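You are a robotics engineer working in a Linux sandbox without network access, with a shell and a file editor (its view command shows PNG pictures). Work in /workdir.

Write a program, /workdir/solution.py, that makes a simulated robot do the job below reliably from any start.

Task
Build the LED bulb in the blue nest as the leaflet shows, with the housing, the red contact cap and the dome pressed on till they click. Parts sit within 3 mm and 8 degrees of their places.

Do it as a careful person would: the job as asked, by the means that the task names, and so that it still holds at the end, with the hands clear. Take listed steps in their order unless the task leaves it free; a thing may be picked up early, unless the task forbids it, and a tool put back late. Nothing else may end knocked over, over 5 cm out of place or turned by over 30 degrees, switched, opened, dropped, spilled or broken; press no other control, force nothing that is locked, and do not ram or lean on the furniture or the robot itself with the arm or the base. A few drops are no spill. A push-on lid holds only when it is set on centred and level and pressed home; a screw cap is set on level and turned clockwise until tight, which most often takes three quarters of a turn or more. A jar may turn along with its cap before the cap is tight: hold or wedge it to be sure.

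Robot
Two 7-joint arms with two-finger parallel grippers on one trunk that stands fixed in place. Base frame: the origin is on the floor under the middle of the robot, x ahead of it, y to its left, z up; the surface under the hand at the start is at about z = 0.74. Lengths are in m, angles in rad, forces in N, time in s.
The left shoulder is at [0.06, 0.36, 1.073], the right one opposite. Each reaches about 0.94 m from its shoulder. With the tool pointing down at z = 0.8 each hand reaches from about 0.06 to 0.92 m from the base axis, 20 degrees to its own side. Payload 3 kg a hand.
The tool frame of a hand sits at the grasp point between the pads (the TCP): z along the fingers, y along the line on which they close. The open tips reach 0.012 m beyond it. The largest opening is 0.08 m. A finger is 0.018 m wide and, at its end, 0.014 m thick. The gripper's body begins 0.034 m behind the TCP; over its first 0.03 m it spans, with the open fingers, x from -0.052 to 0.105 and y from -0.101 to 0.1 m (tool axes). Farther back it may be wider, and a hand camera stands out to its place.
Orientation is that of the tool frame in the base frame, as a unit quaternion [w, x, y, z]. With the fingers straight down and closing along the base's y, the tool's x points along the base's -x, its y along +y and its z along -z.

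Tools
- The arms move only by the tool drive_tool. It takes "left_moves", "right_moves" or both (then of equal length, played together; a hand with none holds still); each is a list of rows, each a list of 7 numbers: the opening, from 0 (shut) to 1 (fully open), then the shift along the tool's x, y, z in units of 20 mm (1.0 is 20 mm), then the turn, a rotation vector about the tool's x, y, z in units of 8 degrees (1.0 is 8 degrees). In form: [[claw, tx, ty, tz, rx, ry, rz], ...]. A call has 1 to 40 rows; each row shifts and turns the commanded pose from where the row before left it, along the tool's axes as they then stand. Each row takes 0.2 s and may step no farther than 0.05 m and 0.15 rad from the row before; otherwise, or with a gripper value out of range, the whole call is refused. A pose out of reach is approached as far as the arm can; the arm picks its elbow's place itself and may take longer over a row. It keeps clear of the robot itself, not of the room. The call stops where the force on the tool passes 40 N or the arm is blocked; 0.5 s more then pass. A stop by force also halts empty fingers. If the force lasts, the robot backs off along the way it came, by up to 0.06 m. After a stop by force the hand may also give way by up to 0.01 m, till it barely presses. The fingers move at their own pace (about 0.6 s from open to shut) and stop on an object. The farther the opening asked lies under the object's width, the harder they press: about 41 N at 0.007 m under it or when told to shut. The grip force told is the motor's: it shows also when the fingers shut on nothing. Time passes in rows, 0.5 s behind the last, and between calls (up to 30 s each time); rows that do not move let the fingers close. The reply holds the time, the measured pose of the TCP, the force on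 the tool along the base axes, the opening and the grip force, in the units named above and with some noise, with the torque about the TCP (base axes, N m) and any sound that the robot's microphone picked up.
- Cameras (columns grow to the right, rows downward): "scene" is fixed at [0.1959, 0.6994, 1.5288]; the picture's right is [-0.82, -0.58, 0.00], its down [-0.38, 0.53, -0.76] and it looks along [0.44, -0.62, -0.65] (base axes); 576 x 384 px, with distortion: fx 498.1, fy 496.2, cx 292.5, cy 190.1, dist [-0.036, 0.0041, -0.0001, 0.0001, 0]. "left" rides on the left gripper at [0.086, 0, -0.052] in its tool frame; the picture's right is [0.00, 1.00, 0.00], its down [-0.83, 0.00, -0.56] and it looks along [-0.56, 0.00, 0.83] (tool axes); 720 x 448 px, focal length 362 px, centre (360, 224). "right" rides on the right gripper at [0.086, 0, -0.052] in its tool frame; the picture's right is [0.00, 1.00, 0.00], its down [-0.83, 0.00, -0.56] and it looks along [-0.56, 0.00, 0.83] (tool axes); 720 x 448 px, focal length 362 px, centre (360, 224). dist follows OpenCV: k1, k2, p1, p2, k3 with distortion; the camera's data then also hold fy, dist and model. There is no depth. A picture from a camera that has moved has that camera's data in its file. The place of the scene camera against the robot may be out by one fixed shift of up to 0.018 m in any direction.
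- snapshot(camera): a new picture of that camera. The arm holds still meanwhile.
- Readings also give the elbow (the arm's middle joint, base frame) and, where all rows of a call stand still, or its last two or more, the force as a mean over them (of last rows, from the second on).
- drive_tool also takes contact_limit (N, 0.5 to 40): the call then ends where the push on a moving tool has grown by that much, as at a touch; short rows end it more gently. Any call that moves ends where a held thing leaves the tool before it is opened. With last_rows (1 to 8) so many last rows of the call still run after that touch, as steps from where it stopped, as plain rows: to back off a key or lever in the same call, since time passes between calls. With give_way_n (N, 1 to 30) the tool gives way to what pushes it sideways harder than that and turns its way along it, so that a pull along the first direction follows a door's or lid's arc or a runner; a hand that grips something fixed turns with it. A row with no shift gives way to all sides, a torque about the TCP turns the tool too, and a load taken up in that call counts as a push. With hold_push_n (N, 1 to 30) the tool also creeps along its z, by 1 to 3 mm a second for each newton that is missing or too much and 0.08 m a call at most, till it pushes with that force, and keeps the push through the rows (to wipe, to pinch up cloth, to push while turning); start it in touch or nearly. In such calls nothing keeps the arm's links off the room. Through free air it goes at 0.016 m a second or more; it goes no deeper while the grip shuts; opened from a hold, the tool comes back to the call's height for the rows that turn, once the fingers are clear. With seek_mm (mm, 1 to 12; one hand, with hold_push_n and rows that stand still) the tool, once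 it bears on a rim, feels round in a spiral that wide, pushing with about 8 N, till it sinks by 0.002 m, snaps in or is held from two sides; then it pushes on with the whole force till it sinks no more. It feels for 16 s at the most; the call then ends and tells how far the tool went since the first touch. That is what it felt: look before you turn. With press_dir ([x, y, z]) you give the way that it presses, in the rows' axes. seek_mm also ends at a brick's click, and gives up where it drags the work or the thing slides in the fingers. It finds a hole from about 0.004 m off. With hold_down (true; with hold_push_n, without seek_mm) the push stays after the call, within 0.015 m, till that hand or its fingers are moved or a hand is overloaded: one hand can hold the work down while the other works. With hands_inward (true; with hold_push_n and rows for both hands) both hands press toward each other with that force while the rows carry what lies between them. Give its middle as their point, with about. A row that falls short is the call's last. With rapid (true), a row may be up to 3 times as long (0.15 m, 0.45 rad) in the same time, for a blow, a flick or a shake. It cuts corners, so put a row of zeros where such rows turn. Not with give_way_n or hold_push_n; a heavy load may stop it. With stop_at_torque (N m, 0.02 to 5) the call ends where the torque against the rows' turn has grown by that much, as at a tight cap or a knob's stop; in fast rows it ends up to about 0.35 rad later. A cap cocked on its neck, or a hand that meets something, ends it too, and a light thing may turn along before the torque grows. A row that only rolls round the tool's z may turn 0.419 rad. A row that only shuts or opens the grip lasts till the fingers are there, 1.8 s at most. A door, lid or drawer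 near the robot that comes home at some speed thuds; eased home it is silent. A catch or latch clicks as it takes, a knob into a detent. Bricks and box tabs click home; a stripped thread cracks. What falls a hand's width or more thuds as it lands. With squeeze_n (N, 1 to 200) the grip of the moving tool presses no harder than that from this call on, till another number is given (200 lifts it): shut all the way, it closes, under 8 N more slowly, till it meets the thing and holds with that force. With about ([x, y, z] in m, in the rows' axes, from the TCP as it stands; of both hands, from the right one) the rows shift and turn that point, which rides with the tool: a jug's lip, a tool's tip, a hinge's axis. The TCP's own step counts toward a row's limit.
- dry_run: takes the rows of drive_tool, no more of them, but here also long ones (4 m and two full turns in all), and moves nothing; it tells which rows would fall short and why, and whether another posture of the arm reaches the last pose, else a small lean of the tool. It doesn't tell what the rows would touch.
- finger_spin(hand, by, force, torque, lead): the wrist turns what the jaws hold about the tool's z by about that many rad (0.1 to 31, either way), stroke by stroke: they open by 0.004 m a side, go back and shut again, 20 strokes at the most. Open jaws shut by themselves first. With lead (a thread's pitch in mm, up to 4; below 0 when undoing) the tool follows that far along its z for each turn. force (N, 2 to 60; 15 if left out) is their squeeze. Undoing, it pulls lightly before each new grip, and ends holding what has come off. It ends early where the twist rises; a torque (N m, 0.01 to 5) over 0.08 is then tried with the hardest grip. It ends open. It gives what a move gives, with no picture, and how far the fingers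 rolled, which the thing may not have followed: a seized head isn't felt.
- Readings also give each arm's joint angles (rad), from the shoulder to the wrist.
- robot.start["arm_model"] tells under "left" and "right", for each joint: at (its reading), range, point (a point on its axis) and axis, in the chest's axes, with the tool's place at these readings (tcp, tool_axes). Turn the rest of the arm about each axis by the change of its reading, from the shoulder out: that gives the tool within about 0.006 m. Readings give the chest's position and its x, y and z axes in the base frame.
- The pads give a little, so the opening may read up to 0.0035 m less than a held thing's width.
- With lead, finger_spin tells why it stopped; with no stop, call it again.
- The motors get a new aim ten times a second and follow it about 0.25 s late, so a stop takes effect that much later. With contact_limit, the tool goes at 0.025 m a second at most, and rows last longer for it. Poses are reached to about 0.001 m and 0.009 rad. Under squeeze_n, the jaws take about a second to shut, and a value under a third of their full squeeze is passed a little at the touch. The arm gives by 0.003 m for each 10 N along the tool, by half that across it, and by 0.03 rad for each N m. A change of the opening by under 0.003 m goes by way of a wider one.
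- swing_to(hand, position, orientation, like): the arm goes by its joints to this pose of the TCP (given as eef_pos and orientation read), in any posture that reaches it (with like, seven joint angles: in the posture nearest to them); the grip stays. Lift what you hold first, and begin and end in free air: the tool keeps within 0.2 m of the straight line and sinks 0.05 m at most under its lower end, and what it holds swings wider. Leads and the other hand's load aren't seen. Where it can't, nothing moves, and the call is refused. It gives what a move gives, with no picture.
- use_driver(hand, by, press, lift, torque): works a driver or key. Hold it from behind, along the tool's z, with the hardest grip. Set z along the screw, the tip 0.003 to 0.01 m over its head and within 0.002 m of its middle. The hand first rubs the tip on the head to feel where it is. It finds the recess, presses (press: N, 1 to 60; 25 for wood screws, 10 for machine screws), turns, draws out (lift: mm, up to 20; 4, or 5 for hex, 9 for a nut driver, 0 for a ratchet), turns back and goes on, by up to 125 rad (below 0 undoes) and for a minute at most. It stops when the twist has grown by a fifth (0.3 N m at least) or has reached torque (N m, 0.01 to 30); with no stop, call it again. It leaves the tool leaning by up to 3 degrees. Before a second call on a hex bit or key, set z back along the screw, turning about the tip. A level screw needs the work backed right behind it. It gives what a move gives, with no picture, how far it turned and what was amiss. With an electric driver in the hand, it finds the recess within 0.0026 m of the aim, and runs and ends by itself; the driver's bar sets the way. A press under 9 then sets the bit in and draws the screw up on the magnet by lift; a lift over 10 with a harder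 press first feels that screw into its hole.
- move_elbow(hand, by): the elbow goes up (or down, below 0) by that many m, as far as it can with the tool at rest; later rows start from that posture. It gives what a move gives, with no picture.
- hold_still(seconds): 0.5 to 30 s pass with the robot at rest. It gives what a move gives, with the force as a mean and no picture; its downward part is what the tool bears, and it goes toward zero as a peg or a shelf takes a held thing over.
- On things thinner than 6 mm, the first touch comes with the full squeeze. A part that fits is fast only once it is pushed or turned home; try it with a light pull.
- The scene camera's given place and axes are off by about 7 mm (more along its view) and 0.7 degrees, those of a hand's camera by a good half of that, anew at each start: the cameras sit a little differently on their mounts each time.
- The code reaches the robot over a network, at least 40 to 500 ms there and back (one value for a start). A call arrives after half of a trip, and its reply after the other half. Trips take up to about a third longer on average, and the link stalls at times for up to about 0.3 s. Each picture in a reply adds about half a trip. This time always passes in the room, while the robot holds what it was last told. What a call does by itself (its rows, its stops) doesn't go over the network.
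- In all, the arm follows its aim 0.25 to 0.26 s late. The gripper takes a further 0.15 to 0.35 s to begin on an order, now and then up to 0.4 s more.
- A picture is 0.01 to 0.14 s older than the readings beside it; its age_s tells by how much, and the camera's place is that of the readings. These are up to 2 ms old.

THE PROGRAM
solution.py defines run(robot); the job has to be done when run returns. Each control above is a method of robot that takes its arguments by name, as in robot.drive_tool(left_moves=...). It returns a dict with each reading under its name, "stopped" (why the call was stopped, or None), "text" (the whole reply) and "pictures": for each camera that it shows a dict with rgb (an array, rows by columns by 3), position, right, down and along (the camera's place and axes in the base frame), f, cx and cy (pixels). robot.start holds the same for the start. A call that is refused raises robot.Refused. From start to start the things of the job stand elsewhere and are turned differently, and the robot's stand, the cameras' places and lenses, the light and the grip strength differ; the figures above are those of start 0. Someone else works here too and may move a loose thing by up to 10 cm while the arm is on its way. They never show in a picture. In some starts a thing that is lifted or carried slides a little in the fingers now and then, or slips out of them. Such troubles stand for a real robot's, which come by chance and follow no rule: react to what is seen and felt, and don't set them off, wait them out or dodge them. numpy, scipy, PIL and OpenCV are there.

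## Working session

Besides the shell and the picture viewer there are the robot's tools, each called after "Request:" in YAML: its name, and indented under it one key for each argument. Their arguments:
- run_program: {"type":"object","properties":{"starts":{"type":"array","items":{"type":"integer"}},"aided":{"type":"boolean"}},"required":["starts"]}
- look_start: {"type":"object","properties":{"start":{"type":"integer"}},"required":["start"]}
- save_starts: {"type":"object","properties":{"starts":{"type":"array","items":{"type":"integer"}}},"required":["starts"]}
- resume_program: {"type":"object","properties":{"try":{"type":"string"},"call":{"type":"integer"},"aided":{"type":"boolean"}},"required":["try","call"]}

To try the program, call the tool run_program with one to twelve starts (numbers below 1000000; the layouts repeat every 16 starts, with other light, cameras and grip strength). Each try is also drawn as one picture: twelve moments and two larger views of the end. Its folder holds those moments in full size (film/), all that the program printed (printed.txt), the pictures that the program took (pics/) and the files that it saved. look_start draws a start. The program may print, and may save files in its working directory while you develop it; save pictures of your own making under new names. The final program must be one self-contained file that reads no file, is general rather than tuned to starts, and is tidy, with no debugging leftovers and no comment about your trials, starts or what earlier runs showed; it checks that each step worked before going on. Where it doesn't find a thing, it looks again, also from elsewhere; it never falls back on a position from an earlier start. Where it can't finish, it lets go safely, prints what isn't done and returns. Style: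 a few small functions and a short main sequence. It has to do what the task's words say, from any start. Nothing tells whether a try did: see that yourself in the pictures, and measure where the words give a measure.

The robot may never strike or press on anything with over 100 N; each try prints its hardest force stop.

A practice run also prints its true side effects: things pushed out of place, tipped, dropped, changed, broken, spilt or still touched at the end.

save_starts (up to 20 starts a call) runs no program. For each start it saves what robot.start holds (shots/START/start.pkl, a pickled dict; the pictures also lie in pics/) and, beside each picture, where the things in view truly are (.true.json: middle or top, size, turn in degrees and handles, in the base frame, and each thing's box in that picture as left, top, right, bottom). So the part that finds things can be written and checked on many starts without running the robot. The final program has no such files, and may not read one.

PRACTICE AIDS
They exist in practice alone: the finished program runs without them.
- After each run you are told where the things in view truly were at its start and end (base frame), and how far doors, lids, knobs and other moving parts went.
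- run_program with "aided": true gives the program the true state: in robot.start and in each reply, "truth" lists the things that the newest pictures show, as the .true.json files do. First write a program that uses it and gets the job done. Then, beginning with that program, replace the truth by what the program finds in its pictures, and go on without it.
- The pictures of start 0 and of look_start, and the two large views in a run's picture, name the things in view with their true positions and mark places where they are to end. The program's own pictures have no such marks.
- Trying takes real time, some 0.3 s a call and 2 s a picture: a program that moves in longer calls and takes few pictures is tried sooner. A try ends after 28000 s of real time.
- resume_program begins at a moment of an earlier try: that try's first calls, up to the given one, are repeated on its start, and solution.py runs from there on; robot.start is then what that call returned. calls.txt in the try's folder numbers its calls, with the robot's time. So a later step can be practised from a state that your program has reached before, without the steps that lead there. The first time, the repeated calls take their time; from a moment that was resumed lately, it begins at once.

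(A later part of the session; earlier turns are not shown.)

```bash
cd /workdir && sed -n 1,420p solution.py
```

```text
"""Builds the LED bulb in the blue nest, in the leaflet's order.

The nest and all parts are bodies of revolution. They are located by fitting their outlines to the
edges in the hand cameras' pictures, after both cameras have been calibrated on the nest. Poses are
4 x 4 matrices; a part's frame has its origin at its foot and z along its axis.
"""
import re
from collections import namedtuple
from functools import cached_property, lru_cache
from itertools import cycle, product

import cv2
import numpy as np
from numpy.linalg import inv, norm
from scipy.spatial.transform import Rotation

MM, DEG = 1e-3, np.pi / 180
UP = np.array([0.0, 0.0, 1.0])
TABLE = 0.7403
SHOULDER = np.array([0.06, 0.36, 1.073])


class Trouble(Exception):
    """An attempt did not work out."""


# ---------------------------------------------------------------------------------------- frames

def shift(x=0.0, y=0.0, z=0.0):
    pose = np.eye(4)
    pose[:3, 3] = x, y, z
    return pose


def turn(x=0.0, y=0.0, z=0.0):
    pose = np.eye(4)
    pose[:3, :3] = Rotation.from_rotvec([x, y, z]).as_matrix()
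    return pose


def apply(pose, points):
    return np.asarray(points) @ pose[:3, :3].T + pose[:3, 3]


def rotation_vector(start, end):
    """The turn from start to end, in start's axes."""
    return Rotation.from_matrix(start[:3, :3].T @ end[:3, :3]).as_rotvec()


def between(start, end, share):
    pose = start @ turn(*rotation_vector(start, end) * share)
    pose[:3, 3] += (end[:3, 3] - start[:3, 3]) * share
    return pose


def standing(point, axis=UP):
    """The frame at point whose z is axis and whose y is level."""
    return shift(*point) @ turn(z=np.arctan2(axis[1], axis[0])) @ turn(y=np.arccos(np.clip(axis[2], -1, 1)))


def tilt(pose):
    return np.arccos(np.clip(pose[2, 2], -1, 1))


def grid(*axes):
    return np.stack(np.meshgrid(*axes, indexing="ij"), -1).reshape(-1, len(axes))


DOWN = turn(y=np.pi)
CAMERA_MOUNT = shift(0.086, 0, -0.052) @ turn(y=-34 * DEG) @ turn(z=90 * DEG)


# ----------------------------------------------------------------------------------------- parts

class Part:
    """A body of revolution; lengths are given in mm.

    profile: (radius, height) corners, counter-clockwise; a third entry marks a visible crease.
    seat: height of its foot over the table in the finished bulb.
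    mouth: height of its foot over the table when it first meets the part it goes on.
    holds: the height at which the pads bear, how far the fingertips go past it and the width there; the best first.
    goes_on, lines_up_with: the parts on whose axes it is entered and brought home.
    """

    def __init__(self, name, profile, seat=0, mouth=0, holds=(), goes_on=None, lines_up_with=None,
                 clicks=False, tint=None):
        self.name, self.clicks, self.tint = name, clicks, tint
        self.goes_on, self.lines_up_with = goes_on, lines_up_with
        self.profile = np.array([corner[:2] for corner in profile]) * MM
        self.creases = np.array([len(corner) > 2 for corner in profile])
        self.seat, self.mouth, self.holds = seat * MM, mouth * MM, np.array(holds) * MM
        self.radius, self.height = self.profile.max(0)
        self.middle = UP * self.height / 2

    @cached_property
    def surface(self):
        """Points all over the part."""
        ends = zip(self.profile, np.roll(self.profile, -1, 0))
        rings = np.vstack([np.linspace(a, b, 1 + int(norm(b - a) / 0.005), endpoint=False) for a, b in ends])
        return np.vstack([ring_points(r, z, circle(max(r, MM), 0.004)) for r, z in rings])

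    @cached_property
    def lying(self):
        """The directions of its axis in which it can lie on its side."""
        hull = cv2.convexHull(np.float32(self.profile))[:, 0]
        sides = [side / norm(side) for side in np.roll(hull, -1, 0) - hull if side[1] > MM and norm(side) > 7.1 * MM]
        return np.vstack([ring_points(dz, dr, circle(dz, 10 * DEG)) for dr, dz in sides])


def circle(radius, spacing):
    """Angles that divide a circle into arcs about that long."""
    return np.linspace(0, 2 * np.pi, 2 * int(np.pi * radius / spacing + 1), endpoint=False)


def ring_points(r, z, angle):
    return np.stack(np.broadcast_arrays(r * np.cos(angle), r * np.sin(angle), z), -1)


C = "crease"
NEST = Part("nest", [(0, 10), (24, 10, C), (24, 30, C), (23, 31, C), (15, 31, C), (13.5, 29.5, C), (13.5, 21),
                     (5, 14), (0, 14)])
SHELL = Part("screw shell", [(0, 0), (4.5, 0), (4.9, 2.3), (12, 7.2), (13.1, 9.7), (13, 22.6), (13.1, 26, C),
                             (11.7, 26, C), (11.7, 9), (0, 9)],
             14, 24, [(22.5, 4, 26), (24.5, 2.5, 26), (14, 5, 26)], NEST, NEST)
HOUSING = Part("housing", [(0, 0), (10.4, 0), (11.5, 1.3), (11.5, 9), (13.5, 9), (14.4, 14.3), (17.2, 21.2),
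                           (21.9, 27.6), (26.6, 34.2), (26.6, 42.2, C), (24.9, 42.2), (24.9, 47), (24.3, 48.2),
                           (22.9, 48.2, C), (22.9, 42.2), (19, 42.2, C), (9.5, 18), (9.5, 2), (0, 2)],
               31, 40, [(38, 9, 53), (38, 4, 53), (4.5, 3.5, 23)], SHELL, NEST, clicks=True)
DRIVER = Part("driver", [(0, 0), (8, 0), (9.2, 1.5), (9.2, 22.4, C), (4.2, 22.4), (4.2, 66.2), (2.9, 68),
                         (0, 68)],
              33, 52, [(58, 9, 8.4), (58, 2.5, 8.4), (14, 4, 18.4)], HOUSING, HOUSING, tint="yellow")
SINK = Part("heat sink", [(8.8, 0, C), (21.1, 0, C), (22, 0.9, C), (22.1, 13, C), (7, 13, C), (7, 15.6), (5.8, 17),
                          (4.7, 17, C), (4.7, 6)],
            73, 101, [(8, 4, 44), (10.5, 3, 44), (11.5, 2.5, 44)], DRIVER, HOUSING)
BOARD = Part("diode board", [(7.3, 0, C), (21, 0), (21, 1.6, C), (10, 1.6, C), (10, 8.9, C), (7.3, 8.9, C)],
             86, 90, [(6, 3, 20), (7.5, 2.5, 20), (0.8, 6, 42), (8, 2, 20)], SINK, SINK)
CAP = Part("contact cap", [(0, 7), (4.3, 7), (4.3, 1), (5.3, 0, C), (9, 0, C), (9, 10, C), (8, 11, C), (0, 11)],
           95, 101, [(6.5, 4, 18), (8, 2.5, 18), (2.5, 2, 18)], BOARD, BOARD, clicks=True, tint="red")
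DOME = Part("dome", [(0, 39.5), (18, 32), (25.2, 14), (25.2, 0, C), (26.8, 0, C), (27.4, 7)]
            + [(27.6 * np.cos(a), 14.3 + 27.4 * np.sin(a)) for a in np.linspace(0, np.pi / 2, 9)],
            73, 79, [(14.3, 12.5, 55), (14.3, 5, 55)], HOUSING, NEST, clicks=True)
STEPS = (SHELL, HOUSING, DRIVER, SINK, BOARD, CAP, DOME)


@lru_cache(None)
def section(part, stack):
    """Where the part, and the stack that it sits in, is solid: cells of 0.1 mm by height (+ 0.1 m) and radius."""
    solid = np.zeros((2400, 300), np.uint8)
    for other in {part, *stack}:
        corners = (other.profile + [0, other.seat - part.seat + 0.1]) * 1e4
        cv2.fillPoly(solid, [corners.round().astype(np.int32)], 1)
    return cv2.erode(solid, np.ones((3, 3), np.uint8), borderValue=1) > 0


@lru_cache(4096)
def outline_from(part, stack, distance, elevation, spacing):
    """Points and tangents of the creases and silhouettes that show from an eye in the part's x-z plane."""
    eye = np.array([distance * np.cos(elevation), 0, distance * np.sin(elevation) + part.height / 2])
    sides = np.roll(part.profile, -1, 0) - part.profile
    points, tangents = [], []
    for (r, z), crease, before, (dr, dz) in zip(part.profile, part.creases, np.roll(sides, 1, 0), sides):
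        if r > MM:
            angle = circle(r, spacing)
            out, above = eye[0] * np.cos(angle) - r, eye[2] - z
            brow = (out * dz - above * dr) * (out * before[1] - above * before[0]) < 0
            angle = angle[crease | (brow & (before[0] * dz > before[1] * dr))]
            points.append(ring_points(r, z, angle))
            tangents.append(ring_points(1, 0, angle + np.pi / 2))
        grazing = dz * r + dr * (eye[2] - z)
        if dz > 0 and abs(grazing) < dz * eye[0]:
            count = round(np.hypot(dr, dz) / spacing)
            along = (np.arange(count) + 0.5) / max(count, 1)
            for angle in np.arccos(grazing / (dz * eye[0])) * np.array([1, -1]):
                points.append(ring_points(r + along * dr, z + along * dz, angle))
                tangents.append(ring_points(dr + 0 * along, dz, angle) / np.hypot(dr, dz))
    points, tangents = np.vstack(points), np.vstack(tangents)
    sight = (eye - points) / norm(eye - points, axis=1)[:, None]
    rays = points[:, None] + sight[:, None] * np.arange(0.7 * MM, 0.07, 0.6 * MM)[:, None]
    rows = np.clip((rays[..., 2] + 0.1) * 1e4 + 0.5, 0, 2399).astype(int)
    columns = np.clip(np.hypot(rays[..., 0], rays[..., 1]) * 1e4 + 0.5, 0, 299).astype(int)
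    shows = ~section(part, stack)[rows, columns].any(1)
    return points[shows], tangents[shows]


def outline(part, eye, stack=(), spacing=1.2 * MM):
    """The same for an eye anywhere in the part's frame; wide spacings take rounder viewpoints."""
    x, y, z = eye - part.middle
    step = spacing / MM * 1.2 * DEG
    distance = 1.25 ** round(np.log(norm([x, y, z])) / np.log(1.25))
    elevation = round(np.arctan2(z, np.hypot(x, y)) / step) * step
    points, tangents = outline_from(part, stack, distance, elevation, spacing)
    heading = turn(z=np.arctan2(y, x))
    return apply(heading, points), apply(heading, tangents)


# ------------------------------------------------------------------------------------------ hand

def hand_boxes(opening, closing_to=None):
    """The hand as boxes in the tool frame: rows of x from, x to, |y| from, |y| to, z from, z to."""
    outer = opening / 2
    inner = outer if closing_to is None else closing_to / 2
    return np.array([(-0.009, 0.009, inner, outer + 0.014, -0.008, 0.012),            # fingertips
                     (-0.0105, 0.0105, inner + 0.007, outer + 0.020, -0.017, -0.008),  # fingers
                     (-0.0105, 0.0105, inner + 0.012, outer + 0.027, -0.036, -0.017),
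                     (-0.026, 0.026, -1, 0.102, -0.10, -0.030),                        # body
                     (-0.054, 0.0, -1, 0.020, -0.10, -0.046),
                     (0.0, 0.120, -1, 0.020, -0.10, -0.040),                           # camera
                     (-0.070, 0.070, -1, 0.100, -0.16, -0.100)])                       # wrist


@lru_cache(None)
def hand_points(opening):
    """Points all over the front and back of the hand's boxes."""
    half = np.vstack([grid(*(np.linspace(a, b, 2 + int((b - a) / 0.02)) for a, b in ((x0, x1), (max(y0, 0), y1))), z)
                      for x0, x1, y0, y1, *z in hand_boxes(opening)])
    return np.vstack([half, half * [1, -1, 1]])


def clearance(tool, points, boxes):
    """The least sideways room, up to 6 mm, between the points and the hand as it comes in along its z."""
    x, y, z = apply(inv(tool), points).T
    x0, x1, y0, y1, _, front = boxes.T[..., None]
    gaps = np.max([x0 - x, x - x1, y0 - abs(y), abs(y) - y1], axis=0)
    return gaps[z < front + 0.6 * MM].min(initial=6 * MM)


def sunk(part, held):
    """How far the fingertips are past the near end of a part that has this pose in the tool frame."""
    return 0.012 - apply(held, part.surface)[:, 2].min()


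class Arm:
    """One arm with its gripper and camera.

    aim is the pose that would bring the tool to where it was last sent; load is the part in the
    fingers, held its pose in the tool frame and width its width between the pads.
    """

    def __init__(self, robot, side):
        self.robot, self.side = robot, side
        self.sign = 1 if side == "left" else -1
        self.shoulder = SHOULDER * [1, self.sign, 1]
        self.parking = shift(0.47, 0.44 * self.sign, 1.05) @ turn(z=-45 * DEG * self.sign) @ turn(y=-10 * DEG) @ DOWN
        self.mount, self.claw, self.clicked = CAMERA_MOUNT, 1.0, False
        self.read(robot.start)
        self.aim = self.pose
        self.load = self.held = self.width = None

    def read(self, reply):
        w, x, y, z = reply[f"{self.side}_orientation"]
        self.pose = shift(*reply[f"{self.side}_eef_pos"]) @ turn(*Rotation.from_quat([x, y, z, w]).as_rotvec())
        self.opening, self.force = reply[f"{self.side}_grip_width"], np.array(reply[f"{self.side}_force"])
        for sound in re.findall("snap|click|pop", " ".join(re.findall("(?m)^heard.*", reply["text"]))):
            self.clicked = sound != "pop"

    def bearing(self, point):
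        return np.arctan2(*(point - self.shoulder)[1::-1])

    def twist(self, tool):
        """How far the hand is turned from facing away from the shoulder; the wrist goes farther inward than outward."""
        yaw = np.arctan2(-tool[1, 0] - tool[0, 1], tool[1, 1] - tool[0, 0]) - self.bearing(tool[:3, 3])
        return (yaw + (180 + 45 * self.sign) * DEG) % (2 * np.pi) - (180 + 45 * self.sign) * DEG

    def strain(self, tool):
        """How awkward a tool pose is for this arm: about 0 when easy, infinite when out of reach."""
        x, y, z = apply(inv(tool), self.shoulder)
        stretch, twist = np.hypot(np.hypot(x, y) - 0.088, z + 0.207), self.twist(tool)
        if stretch > 0.712 or not -195 * DEG < twist * self.sign < 110 * DEG:
            return np.inf
        return twist ** 2 + 100 * max(0, stretch - 0.67) + 20 * max(0, -self.sign * tool[1, 3])

    def coordinates(self, tool):
        """A tool pose as its place, its lean about x and y, and its heading within the wrist's range."""
        heading = self.bearing(tool[:3, 3]) + self.twist(tool)
        return np.r_[tool[:3, 3], rotation_vector(np.eye(4), tool @ DOWN @ turn(z=-heading))[:2], heading]

    def way(self, start, goal, step, sweep):
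        """Poses from start to goal, at most step and sweep apart."""
        a, b = self.coordinates(start), self.coordinates(goal)
        count = int(max(norm(b[:3] - a[:3]) / step, (norm(b[3:5] - a[3:5]) + abs(b[5] - a[5])) / sweep)) + 1
        return [shift(*c[:3]) @ turn(*c[3:5]) @ turn(z=c[5]) @ DOWN for c in np.linspace(a, b, count + 1)]

    def rows(self, path, sweep=0.14):
        """Rows for a path of (pose, longest step) legs."""
        poses = [self.aim]
        for goal, step in path:
            poses += self.way(poses[-1], goal, step, sweep)[1:]
        return [[self.claw, *((inv(a) @ b)[:3, 3] / 0.02).tolist(), *(rotation_vector(a, b) / (8 * DEG)).tolist()]
                for a, b in zip(poses, poses[1:])]

    def reaches(self, *poses):
        rows = self.rows([(pose, 0.2) for pose in poses], sweep=0.5)
        return "every row is in reach" in self.robot.dry_run(**{f"{self.side}_moves": rows[:40]})["text"]

    def drive(self, rows, **options):
        """Plays the rows; returns why they were stopped, if they were."""
        reply = self.robot.drive_tool(**{f"{self.side}_moves": rows}, **options)
        self.read(reply)
        self.aim = self.pose
        if self.load and self.opening < self.width - 0.005:
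            part, self.load = self.load, None
            raise Trouble(f"the {part.name} has slipped out of the fingers")
        return reply["stopped"]

    def follow(self, *path, **options):
        """Drives along the path; tells whether it got through without a stop."""
        rows, stopped = self.rows(path), None
        while rows and not stopped:
            rows, stopped = rows[40:], self.drive(rows[:40], **options)
        goal = path[-1][0]
        miss = max(norm((self.pose - goal)[:3, 3]), 0.15 * norm(rotation_vector(self.pose, goal)))
        if not stopped and miss < 0.006:
            self.aim = between(goal, self.pose, 0.5)
        return not stopped and miss < 0.013

    def seek(self):
        """Feels round on a rim for the place where the load sinks in."""
        down = (-self.pose[2, :3]).tolist()
        self.drive([[self.claw, 0, 0, 0, 0, 0, 0]] * 2, hold_push_n=8, seek_mm=3, press_dir=down)

    def steer(self, goal):
        """Feels its way to a pose close by, till the tool stands on it to within the joints' resolution."""
        for _ in range(3):
            if not self.follow((goal, 3 * MM), contact_limit=4) or norm((self.pose - goal)[:2, 3]) < 0.6 * MM:
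                break

    def set_opening(self, width):
        self.claw = float(np.clip(width / 0.08, 0, 1))
        self.read(self.robot.drive_tool(**{f"{self.side}_moves": [[self.claw, 0, 0, 0, 0, 0, 0]]}))

    def let_go(self, gap):
        """Opens by that much a side and backs off till the fingers are clear of the load."""
        depth, self.load = sunk(self.load, self.held), None
        self.set_opening(self.width + 2 * gap)
        self.follow((self.aim @ shift(z=-depth - 0.005), 0.005))

    def raise_elbow(self):
        self.read(self.robot.move_elbow(hand=self.side, by=0.1))
        self.aim = self.pose

    def rest(self):
        self.read(self.robot.hold_still(seconds=0.5))

    def look(self):
        self.rest()
        return View(self, self.robot.snapshot(camera=self.side)["pictures"][self.side])


# -------------------------------------------------------------------------------------- pictures

class View:
    """A hand camera's picture and where it was taken."""

    def __init__(self, arm, picture):
        self.arm, self.tool, self.opening = arm, arm.pose, arm.opening
        self.image = cv2.GaussianBlur(picture["rgb"].astype(np.float32), (0, 0), 0.7)
        self.focal, self.centre = picture["f"], np.array([picture["cx"], picture["cy"]]) - 0.5

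    @property
    def camera(self):
        return self.tool @ self.arm.mount

    def project(self, points):
        """Pixels of points that are given in the camera's frame."""
        return points[..., :2] / np.maximum(points[..., 2:], 0.01) * self.focal + self.centre

    def pixels(self, points):
        return self.project(apply(inv(self.camera), points))

    def cells(self, pixels):
        """Rows and columns of pixels; those outside the picture land on its rim."""
        return tuple(np.clip(pixels[..., 1 - i] + 0.5, 0, self.image.shape[i] - 1).astype(int) for i in (0, 1))

    def sample(self, layer, points):
        """A layer's values at these points, and whether the points are in sight."""
        cells = self.cells(self.pixels(points))
        return layer[cells], self.unblocked[cells]

    @cached_property
    def unblocked(self):
        """The pixels that lie off the picture's rim and well clear of the fingers."""
        free = np.zeros(self.image.shape[:2], np.uint8)
        free[3:-3, 3:-3] = 1
        for box in hand_boxes(self.opening)[:3] + np.array([-1, 1, -1, 1, -1, 1]) * 0.005:
            for side in (1, -1):
                corners = apply(inv(self.arm.mount), grid(box[:2], side * box[2:4], box[4:]))
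                cv2.fillConvexPoly(free, cv2.convexHull(self.project(corners).astype(np.int32)), 0)
        return free > 0

    @cached_property
    def colours(self):
        r, g, b = np.moveaxis(self.image, 2, 0)
        return {"mat": (r < 0.74 * g) & (b < g), "blue": (b > 1.15 * g) & (b > 1.25 * r + 3),
                "red": (r > 1.45 * g) & (g < 1.5 * b + 10), "yellow": (r > 0.85 * g) & (b < 0.6 * g)}

    @cached_property
    def evidence(self):
        """Per edge direction and pixel: above 0 near such an edge, below 0 elsewhere."""
        gx, gy = (cv2.Sobel(self.image, -1, *order) / 8 for order in ((1, 0), (0, 1)))
        tensor = (gx * gx - gy * gy + 2j * gx * gy).sum(2)
        size, angle = np.sqrt(abs(tensor)), np.angle(tensor) / 2
        v, u = np.indices(size.shape, np.float32)
        ahead, behind = (cv2.remap(size, u + s * np.cos(angle), v + s * np.sin(angle), cv2.INTER_LINEAR)
                         for s in (1, -1))
        edge = edge_weight(size) * (size >= np.maximum(ahead, behind))
        slack = 1.3 * MM * self.focal / (self.camera[2, 3] - TABLE)
        disc = cv2.getStructuringElement(cv2.MORPH_ELLIPSE, (2 * round(slack) + 1,) * 2)
        layers = []
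        for direction in np.arange(8) * np.pi / 8:
            layer = (edge * np.clip(3 * np.cos(2 * (angle - direction)) - 1.6, 0, 1)).astype(np.float32)
            layers.append((cv2.GaussianBlur(cv2.dilate(layer, disc), (0, 0), 0.6 * slack) - 0.3) * self.unblocked)
        return (np.array(layers) * 127).astype(np.int8)

    def votes(self, part, pose, shifts, stack):
        """The evidence for the part at this pose, after each of the shifts."""
        placed = inv(self.camera) @ pose
        points, _, normals = self.outline(part, placed, stack, 2.5 * MM)
        moved = apply(placed, points) + (shifts @ self.camera[:3, :3])[:, None]
        directions = np.round(np.arctan2(normals[:, 1], normals[:, 0]) * 8 / np.pi).astype(int) % 8
        return self.evidence[(directions, *self.cells(self.project(moved)))].sum(1)
```

```bash
cd /workdir && sed -n 420,860p solution.py
```

```text
        return self.evidence[(directions, *self.cells(self.project(moved)))].sum(1)

    def outline(self, part, placed, stack=(), spacing=1.2 * MM):
        """Points of a part's outline that the fingers don't hide, with their pixels and the normals there.

        placed is the part's pose in the camera's frame.
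        """
        points, tangents = outline(part, inv(placed)[:3, 3], stack, spacing)
        pixels = self.project(apply(placed, points))
        along = self.project(apply(placed, points + 1e-4 * tangents)) - pixels
        normals = along[:, ::-1] * [-1, 1] / (norm(along, axis=1)[:, None] + 1e-12)
        keep = (pixels > 4).all(1) & (pixels < np.array(self.image.shape[1::-1]) - 5).all(1)
        keep &= ~self.behind_fingers(apply(self.arm.mount @ placed, points))
        return points[keep], pixels[keep], normals[keep]

    def behind_fingers(self, points):
        """For points in the tool frame."""
        eye = self.arm.mount[:3, 3]
        mirror = np.where(points[:, 1:2] < 0, [1, -1, 1], 1)
        boxes = hand_boxes(self.opening)[:3, None] + np.array([-1, 1, -1, 1, -1, 1]) * MM
        eye, sight = eye * mirror, (points - eye) * mirror + 1e-12
        low, high = (boxes[..., 0::2] - eye) / sight, (boxes[..., 1::2] - eye) / sight
        enter, leave = np.minimum(low, high).max(2), np.maximum(low, high).min(2)
        return ((enter < leave) & (enter < 1)).any(0)

    def nearest_edges(self, pixels, normals, reach):
        """How far along each normal an edge of that direction lies, and how clear it is (0 to 1)."""
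        offsets = np.arange(-reach - 1, reach + 1.01, 0.25)
        line = pixels[:, None] + offsets[:, None] * normals[:, None]
        along = normals[:, None, ::-1] * [1, -1]
        strips = [cv2.remap(self.image, (line + side * along).astype(np.float32), None, cv2.INTER_CUBIC)
                  for side in (-1, 0, 1)]
        middle = sum(strips) / 3
        across = norm(middle[:, 4:] - middle[:, :-4], axis=2)
        slant = norm(strips[2] - strips[0], axis=2)[:, 3:-3] / 2
        before, here, after = across[:, :-2], across[:, 1:-1], across[:, 2:]
        offsets = offsets[3:-3]
        peaks = (here >= before) & (here > after) & (slant < 0.5 * here)
        merit = peaks * np.sqrt(here) * np.exp(-(offsets / reach) ** 2)
        best = np.arange(len(pixels)), merit.argmax(1)
        bend = np.minimum(before[best] - 2 * here[best] + after[best], -1e-6)
        fine = np.clip((before[best] - after[best]) / bend / 8, -0.25, 0.25)
        return offsets[best[1]] + fine, edge_weight(here[best]) * peaks[best]


def edge_weight(contrast):
    return np.clip((contrast - 3) / 7, 0, 1)


# --------------------------------------------------------------------------------------- fitting

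def least_squares(residuals, x, spread, scale, rounds=2):
    """Robust Gauss-Newton steps from x; spread tells how far from 0 each unknown may be expected."""
    for _ in range(rounds):
        error = residuals(x)
        slopes = np.array([(residuals(x + 1e-6 * unit) - error) / 1e-6 for unit in np.eye(len(x))])
        weights = 1 / (1 + (error / scale) ** 2)
        prior = 4 / np.square(spread)
        x = x - np.linalg.solve(slopes * weights @ slopes.T + np.diag(prior), slopes @ (weights * error) + prior * x)
    return x


def fit_edges(part, views, placed, x, spread, reaches, stack=()):
    """Adjusts x till the part, at placed(x, view) in each camera's frame, lies on the pictures' edges.

    reaches tells, round by round, how far from the outline (in mm) edges are looked for.
    """
    for reach in reaches:
        matches = []
        for view in views:
            pose = placed(x, view)
            points, pixels, normals = view.outline(part, pose, stack)
            if len(points):
                span = max(1.5, reach * MM * view.focal / norm(pose[:3, 3]))
                offsets, weights = view.nearest_edges(pixels, normals, span)
                matches.append((view, points, normals, (pixels * normals).sum(1) + offsets, weights, span))
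        if matches:
            scale = np.concatenate([np.full(len(m[1]), m[5] / 3) for m in matches])
            x = least_squares(lambda x: np.concatenate(
                [weights * ((view.project(apply(placed(x, view), points)) * normals).sum(1) - target)
                 for view, points, normals, target, weights, _ in matches]), x, spread, scale)
    return x


def refine(part, pose, views, stack=(), spread=(0.02, 0.02, 0.02, 0.5, 0.5), restarts=3):
    """The pose near the given one that fits the pictures best; nudged restarts get it off neighbouring edges."""
    middle = shift(*part.middle)

    def moved(x):
        return pose @ middle @ shift(*x[:3]) @ turn(*x[3:]) @ inv(middle)

    def fit(x, reaches):
        x = fit_edges(part, views, lambda x, view: inv(view.camera) @ moved(x), x, spread, reaches, stack)
        return merit(part, moved(x), views, stack) - np.sum((x / spread) ** 2), x

    best, x = fit(np.zeros(5), (2.5, 2, 1.4, 0.9, 0.5))
    for _ in range(restarts):
        nudges = np.vstack([np.eye(5)[:3], -np.eye(5)[:3]]) * 1.8 * MM
        score, other = max((fit(x + nudge, (1.5, 1.2, 0.8, 0.5)) for nudge in nudges), key=lambda entry: entry[0])
        if score < best + 2:
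            break
        best, x = score, other
    return moved(x)


def support(part, pose, views, stack=()):
    """For each point of the part's outlines in these views: how well an edge bears it out (0 to 1)."""
    borne = [np.zeros(0)]
    for view in views:
        points, pixels, normals = view.outline(part, inv(view.camera) @ pose, stack)
        if len(points):
            offsets, weights = view.nearest_edges(pixels, normals, 1.5)
            borne.append(weights * np.exp(-(offsets / 1.2) ** 4))
    return np.concatenate(borne)


def merit(part, pose, views, stack=()):
    return (support(part, pose, views, stack) - 0.45).sum()


def match(part, pose, views, stack=()):
    """The share of the outline that the pictures bear out."""
    borne = support(part, pose, views, stack)
    return borne.sum() / max(len(borne), 30)


def likeness(part, pose, views):
    """The match, marked down if the part would be sunk in the table or if its colour is missing."""
    points = apply(pose, part.surface)
    amiss = points[:, 2].min() < TABLE - 0.015
    if part.tint:
        shown, seen = np.hstack([view.sample(view.colours[part.tint], points) for view in views])
        amiss |= (shown & seen).sum() < 0.15 * seen.sum()
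    return match(part, pose, views) - 0.3 * amiss


def search(part, views, spots, axes, stack=()):
    """The best pose of the part that has one of these axes, and its lowest point level with one of these spots."""
    _, tiles = np.unique(np.floor(spots[:, :2] / 0.045), axis=0, return_inverse=True)
    found = []
    for tile in range(tiles.max() + 1):
        near = spots[tiles == tile]
        middle = near.mean(0)
        seeing = [view for view in views if view.sample(view.unblocked, near)[1].any()]
        for axis in axes:
            pose = shift(*middle) @ resting(part, axis)
            votes = sum((view.votes(part, pose, near - middle, stack) for view in seeing), np.zeros(len(near)))
            found.append((votes.max(), shift(*near[votes.argmax()] - middle) @ pose))
    poses = [refine(part, pose, views, stack, restarts=0) for _, pose in sorted(found, key=lambda entry: -entry[0])[:8]]
    return refine(part, max(poses, key=lambda pose: merit(part, pose, views, stack)), views, stack)


def resting(part, axis):
    """The pose with this axis that has the part's middle over the origin and its lowest point at height 0."""
    pose = standing([0, 0, 0], axis) @ shift(*-part.middle)
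    return shift(z=-apply(pose, part.surface)[:, 2].min()) @ pose


def directions(step):
    """Unit vectors all round, about step apart."""
    return np.vstack([ring_points(np.sin(lean), np.cos(lean), circle(np.sin(lean), step))
                      for lean in np.arange(0, np.pi + 0.01, step)])


# ----------------------------------------------------------------------------- map of the table

CELL = 0.003
MAP_X, MAP_Y = np.arange(0.28, 1.16, CELL), np.arange(-0.70, 0.80, CELL)
CELLS = grid(MAP_X, MAP_Y)
BLOCKS = ((0.070, 0.100, 0.010), (0.070, 0.270, 0.008), (0.064, 0.210, 0.019))
SURVEY = ((0.46, 0.36), (0.68, 0.38), (0.66, 0.15), (0.46, 0.12))
CLOSE_UPS = ((-80, 0, 0.02, 0), (0, 15, -0.04, -0.08), (0, 15, -0.04, 0.08), (80, 0, 0.02, 0))


def cells_under(points):
    return tuple(np.clip((points[:, i] - axis[0]) / CELL + 0.5, 0, len(axis) - 1).astype(int)
                 for i, axis in enumerate((MAP_X, MAP_Y)))


def colour_map(views, colour, height):
    """For each cell at that height over the table, the share of the views that show the colour there."""
    points = np.c_[CELLS, np.full(len(CELLS), TABLE + height)]
    shown, seen = np.array([view.sample(view.colours[colour], points) for view in views]).swapaxes(0, 1)
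    share = np.where(seen.any(0), (shown & seen).sum(0) / np.maximum(seen.sum(0), 1), np.nan)
    return share.reshape(len(MAP_X), len(MAP_Y)).astype(np.float32)


def find_block(layer, depth, width, yaws, band=0.012):
    """The pose on the table of the rectangle with the most of the layer in it and the least around it."""
    half = int(np.hypot(depth, width) / 2 / CELL) + 6
    near = grid(*[np.arange(-half, half + 1) * CELL] * 2, [0])
    best = -np.inf, None
    for yaw in yaws:
        beyond = (abs(apply(turn(z=-yaw), near)[:, :2]) - [depth / 2, width / 2]).max(1)
        inside, around = np.clip(0.5 - beyond / CELL, 0, 1), np.clip(0.5 + (band - beyond) / CELL, 0, 1)
        kernel = inside / inside.sum() - (around - inside) / (around - inside).sum()
        score = cv2.filter2D(layer, -1, kernel.reshape(2 * half + 1, -1), borderType=cv2.BORDER_CONSTANT)
        if score.max() > best[0]:
            best = score.max(), shift(*CELLS[score.argmax()], TABLE) @ turn(z=yaw)
    return best


def find_nest(views):
    """The nest's rough pose: the blue block that both arms can reach."""
    reachable = np.hypot(CELLS[:, 0], abs(CELLS[:, 1]) + SHOULDER[1]) < 1.05
    blue = np.nan_to_num(colour_map(views, "blue", 0.02)) * reachable.reshape(len(MAP_X), -1)
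    score, nest = find_block(blue, 0.043, 0.043, [0])
    if score < 0.3:
        raise Trouble("the nest is not in sight")
    return nest


def calibrate(arm, views, nest):
    """Fits the camera's mount and the nest's place to views of the nest; returns the nest's pose."""
    def placed(x, view):
        return inv(view.tool @ CAMERA_MOUNT @ shift(*x[:3]) @ turn(*x[3:6])) @ shift(*x[6:]) @ nest

    near, middle, seen = np.arange(-0.021, 0.022, 0.002), UP * 0.025, {}
    for view in views:
        if view.sample(view.unblocked, apply(nest, NEST.surface))[1].mean() > 0.5:
            pose = search(NEST, [view], apply(nest, grid(near, near, [-0.008, -0.004, 0, 0.004, 0.008])), [UP])
            if match(NEST, pose, [view]) > 0.6:
                seen[view] = view.pixels(apply(pose, middle))
    spread = np.array([0.005] * 3 + [0.008] * 3 + [0.02, 0.02, 0.0005])
    if not all(view in seen for view in views[-len(CLOSE_UPS):]):
        raise Trouble("the nest is not clearly in sight")
    x = least_squares(lambda x: np.concatenate([view.project(apply(placed(x, view), middle)) - pixel
                                                for view, pixel in seen.items()]), np.zeros(9), spread, 4, rounds=5)
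    x = fit_edges(NEST, seen, placed, x, spread, (2, 1.5, 1, 0.7, 0.5, 0.5))
    arm.mount = CAMERA_MOUNT @ shift(*x[:3]) @ turn(*x[3:6])
    return shift(*x[6:]) @ nest


def viewing(point, yaw, pitch, distance):
    """The tool pose whose camera faces the point; pitch leans the view towards the horizontal."""
    return shift(*point) @ turn(z=yaw) @ turn(y=-pitch) @ DOWN @ shift(-0.086, 0, 0.052) @ shift(
        *-distance * CAMERA_MOUNT[:3, 2])


def grow(cells, by):
    return cv2.dilate(cells.astype(np.uint8), np.ones((2 * round(by / CELL) + 1,) * 2, np.uint8)) > 0


def covered_cells(views):
    """The cells of the mat that small or flat things cover, and those that bulky things cover."""
    mat = colour_map(views, "mat", 0) > 0.4
    _, patches, sizes, _ = cv2.connectedComponentsWithStats((~grow(~mat, 0.009)).astype(np.uint8))
    hull = cv2.convexHull(cv2.findNonZero(np.uint8(patches == 1 + sizes[1:, cv2.CC_STAT_AREA].argmax())))
    covered = np.maximum.accumulate(cv2.fillConvexPoly(np.zeros(mat.shape, np.uint8), hull, 1) > 0) & ~mat
    bulky = grow(~grow(~covered, 0.051), 0.054)
    return covered & ~bulky, bulky


def bulky_points(views, bulky):
    """Points on top of the bulky things: cards lean back from their front edge, the blue crate has upright walls."""
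    behind = np.zeros(bulky.shape)
    for row in range(1, len(behind)):
        behind[row] = (behind[row - 1] + CELL) * bulky[row]
    heights = np.clip(0.015 + 1.9 * behind, 0.11 * grow(colour_map(views, "blue", 0.04) > 0.5, 0.02), 0.28)
    return np.c_[CELLS, TABLE + heights.ravel()][(bulky & (np.indices(bulky.shape) % 3 == 0).all(0)).ravel()]


def block_heights(views, nest, covered):
    """The height over the table, cell by cell, of the nest's plate and the two parts holders."""
    heights = np.zeros(covered.shape)
    near_nest = norm(CELLS - nest[:2, 3], axis=1).reshape(covered.shape) < 0.075
    for (depth, width, height), where in zip(BLOCKS, (near_nest, True, True)):
        layer = np.nan_to_num(1 - colour_map(views, "mat", height)) * (grow(covered, 0.021) & (heights == 0) & where)
        score, pose = find_block(layer, depth, width, np.arange(-90, 90, 3) * DEG)
        offsets = abs((CELLS - pose[:2, 3]) @ pose[:2, :2]) - [depth / 2, width / 2]
        heights[(offsets < MM).all(1).reshape(covered.shape) & (score > 0.4)] = height
    return heights.ravel()


def winners(candidates, least):
    """Of (score, part, pose) candidates, the best for each part and place."""
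    found = {}
    for score, part, pose in sorted(candidates, key=lambda entry: -entry[0]):
        gaps = [norm(apply(pose, part.middle) - apply(found[other], other.middle)) for other in found]
        if score > least and part not in found and min(gaps, default=1) > 0.018:
            found[part] = pose
    return found


def likely_places(parts, covered, heights, nest):
    """Triples of part, axes and spots to try: first standing, then lying, then leaning, at last on the nest."""
    free = grow(covered, CELL).ravel() & (norm(abs(CELLS) - SHOULDER[:2], axis=1) < 0.92)
    free &= norm(CELLS - nest[:2, 3], axis=1) > NEST.radius
    mat, blocks = (np.c_[CELLS, TABLE + heights][free & where] for where in (heights == 0, heights > 0))
    near = np.arange(-0.021, 0.022, CELL)
    pegs, on_top = blocks + 0.007 * UP, apply(nest, grid(near, near, np.arange(0.02, 0.105, 0.004)))
    for stage in zip(*([(part, [UP, -UP], mat), (part, [UP], np.vstack([blocks, pegs])),
                        (part, part.lying, np.vstack([mat, blocks])), (part, directions(18 * DEG), mat),
                        (part, directions(22.5 * DEG), blocks), (part, directions(22.5 * DEG), on_top)]
                       for part in parts)):
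        yield from stage


def find_parts(views, places, known, doubted):
    """The poses of the parts: where they were known to be, or else at one of their places.

    doubted lists pairs of a part and a pose at which a close look did not find it.
    """
    def rated(part, pose):
        doubts = sum(other is part and norm((pose - wrong)[:2, 3]) < 0.02 for other, wrong in doubted)
        return likeness(part, pose, views) - 0.08 * doubts, part, pose

    candidates = [rated(part, refine(part, pose, views, restarts=0)) for part, pose in known.items()]
    for part, axes, spots in places:
        for other, pose in winners(candidates, 0.8).items():
            spots = spots[norm((spots - apply(pose, other.middle))[:, :2], axis=1) > other.radius + CELL]
        if part not in winners(candidates, 0.7) and len(spots):
            candidates.append(rated(part, search(part, views, spots, axes)))
    return winners(candidates, 0.55)


# ----------------------------------------------------------------------------------------- bench

PIVOT = shift(z=0.027)


class Bench:
    """The two arms and what is known of the things on the table.

    loose and built hold the poses of the parts outside and inside the nest. The stack of built-in parts
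    can lean about PIVOT; lean is its rotation vector, and disturbed tells that it needs a new look.
    """

    def __init__(self, robot):
        self.robot, self.arms = robot, (Arm(robot, "left"), Arm(robot, "right"))
        self.fixtures, self.offsets = np.zeros((0, 3)), cycle((0, 0.04, 0.02))
        self.loose, self.built, self.doubted, self.tried = {}, {}, [], []
        self.lean, self.disturbed = np.zeros(2), False

    def arm_near(self, pose):
        return self.arms[int(pose[1, 3] < 0)]

    def obstacles(self, without=None):
        poses = {**self.loose, **self.built}
        return np.vstack([self.fixtures, *(apply(poses[part], part.surface) for part in poses if part is not without)])

    def relief(self, without=None):
        """Cell by cell, the height of the highest thing within 15 mm."""
        points, heights = self.obstacles(without), np.full((len(MAP_X), len(MAP_Y)), TABLE)
        np.maximum.at(heights, cells_under(points), points[:, 2])
        return cv2.dilate(heights, np.ones((11, 11)))

    def clear_height(self, arm, tools):
        """The height of the tool at which hand and load pass over everything in all these poses."""
        relief, points = self.relief(arm.load), hand_points(round(arm.opening, 3))
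        if arm.load:
            points = np.vstack([points, apply(arm.held, arm.load.surface)])
        moved = [(apply(tool, points), tool[2, 3]) for tool in tools]
        return 0.015 + max((relief[cells_under(spots)] - spots[:, 2]).max() + z for spots, z in moved)

    def move(self, arm, goal):
        """Takes the tool up, across and down to goal."""
        height = self.clear_height(arm, arm.way(arm.aim, goal, 0.01, 0.08))
        up, over = (shift(z=max(0, height - pose[2, 3])) @ pose for pose in (arm.aim, goal))
        if not arm.follow((up, 0.012), (over, 0.03 if arm.load else 0.048), (goal, 0.012)):
            arm.raise_elbow()
            raise Trouble(f"the {arm.side} hand does not get through")

    def park(self, but=None):
        for arm in self.arms:
            if arm is not but and norm((arm.pose - arm.parking)[:3, 3]) > 0.01:
                self.move(arm, arm.parking)
                arm.raise_elbow()

    def travel(self, arm, goal):
        self.park(but=arm)
        self.move(arm, goal)

    def look_at(self, arm, point, side, subject=None):
        """A close view of the point, from about that angle to the side of the arm's bearing."""
        others, tools = self.obstacles(subject) - point, []
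        others = others[(others[:, 2] > 0) & (norm(others, axis=1) < 0.16)]
        for distance, share, pitch in grid((0.16, 0.2, 0.25, 0.3), (0, 0.5, 1, 1.5, 2), (-15, 0, 15, 25)):
            tool = viewing(point, arm.bearing(point) + side * share, pitch * DEG, distance)
            sight = (tool @ CAMERA_MOUNT)[:3, 2]
            hidden = subject and (norm(np.cross(others, sight), axis=1) < subject.radius).any()
            cost = 40 * distance + 2 * abs(share - 1) + abs(pitch) / 15 + (10 if hidden else 0)
            tools += [(cost, tool)] if arm.strain(tool) < 10 else []
        for _, tool in sorted(tools, key=lambda entry: entry[0]):
            if tool[2, 3] > self.clear_height(arm, [tool]):
                self.travel(arm, tool)
                return arm.look()
        raise Trouble(f"the {arm.side} hand finds no place to look from")

    def survey_views(self, offset):
        """Pictures of the whole table by both hands."""
        views = []
        for arm in self.arms:
            for x, y in SURVEY:
                self.travel(arm, viewing((x - offset, (y + offset) * arm.sign, 1.10), 0, -20 * DEG, 0))
                views.append(arm.look())
        return views

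    def calibrate(self, views, offset):
        """Finds the nest and calibrates both cameras on it, from several sides and all over the picture."""
        self.fixtures = bulky_points(views, covered_cells(views)[1])
        nest, found = find_nest(views), {}
        for arm in self.arms[::-1]:
            own = [view for view in views if view.arm is arm]
            for yaw, pitch, ahead, aside in CLOSE_UPS:
                heading = turn(z=arm.bearing(nest[:3, 3]) + yaw * DEG * arm.sign)
                tool = nest @ heading @ shift(ahead, aside * arm.sign, 0.105 + offset) @ turn(y=-pitch * DEG) @ DOWN
                tool[2, 3] = max(tool[2, 3], self.clear_height(arm, [tool]))
                while arm.strain(tool) > 10:
                    tool = shift(*(arm.shoulder - tool[:3, 3]) * [0.02, 0.02, 0]) @ tool
                self.travel(arm, tool)
                own.append(arm.look())
            found[arm] = calibrate(arm, own, nest)
        self.built[NEST] = shift(*found[self.arm_near(nest)][:2, 3], TABLE)

    def survey(self):
        """Maps the table and looks for the parts that are not yet built in, each time from other places."""
        offset = next(self.offsets)
        views = self.survey_views(offset)
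        if NEST not in self.built:
            self.calibrate(views, offset)
        nest, (covered, bulky) = self.built[NEST], covered_cells(views)
        heights = block_heights(views, nest, covered)
        self.fixtures = np.vstack([bulky_points(views, bulky), np.c_[CELLS, TABLE + heights][heights > 0]])
        parts = [part for part in STEPS if part not in self.built]
        self.loose = find_parts(views, likely_places(parts, covered, heights, nest), self.loose, self.doubted)

    def stack_frame(self, lean):
        return self.built[NEST] @ PIVOT @ turn(*lean) @ inv(PIVOT)

    def note_lean(self, views, least=0.0):
        """Measures the stack's lean by its dome or housing; notes it if it has changed by that much."""
        def pose(lean):
            return self.stack_frame(lean) @ shift(z=part.seat)

        def fit(lean):
            return fit_edges(part, views, lambda lean, view: inv(view.camera) @ pose(lean), lean, (0.3, 0.3),
                             (1.5, 1, 0.7, 0.5), stack)

        stack, part = tuple(self.built), DOME if DOME in self.built else HOUSING
        if part in stack:
```

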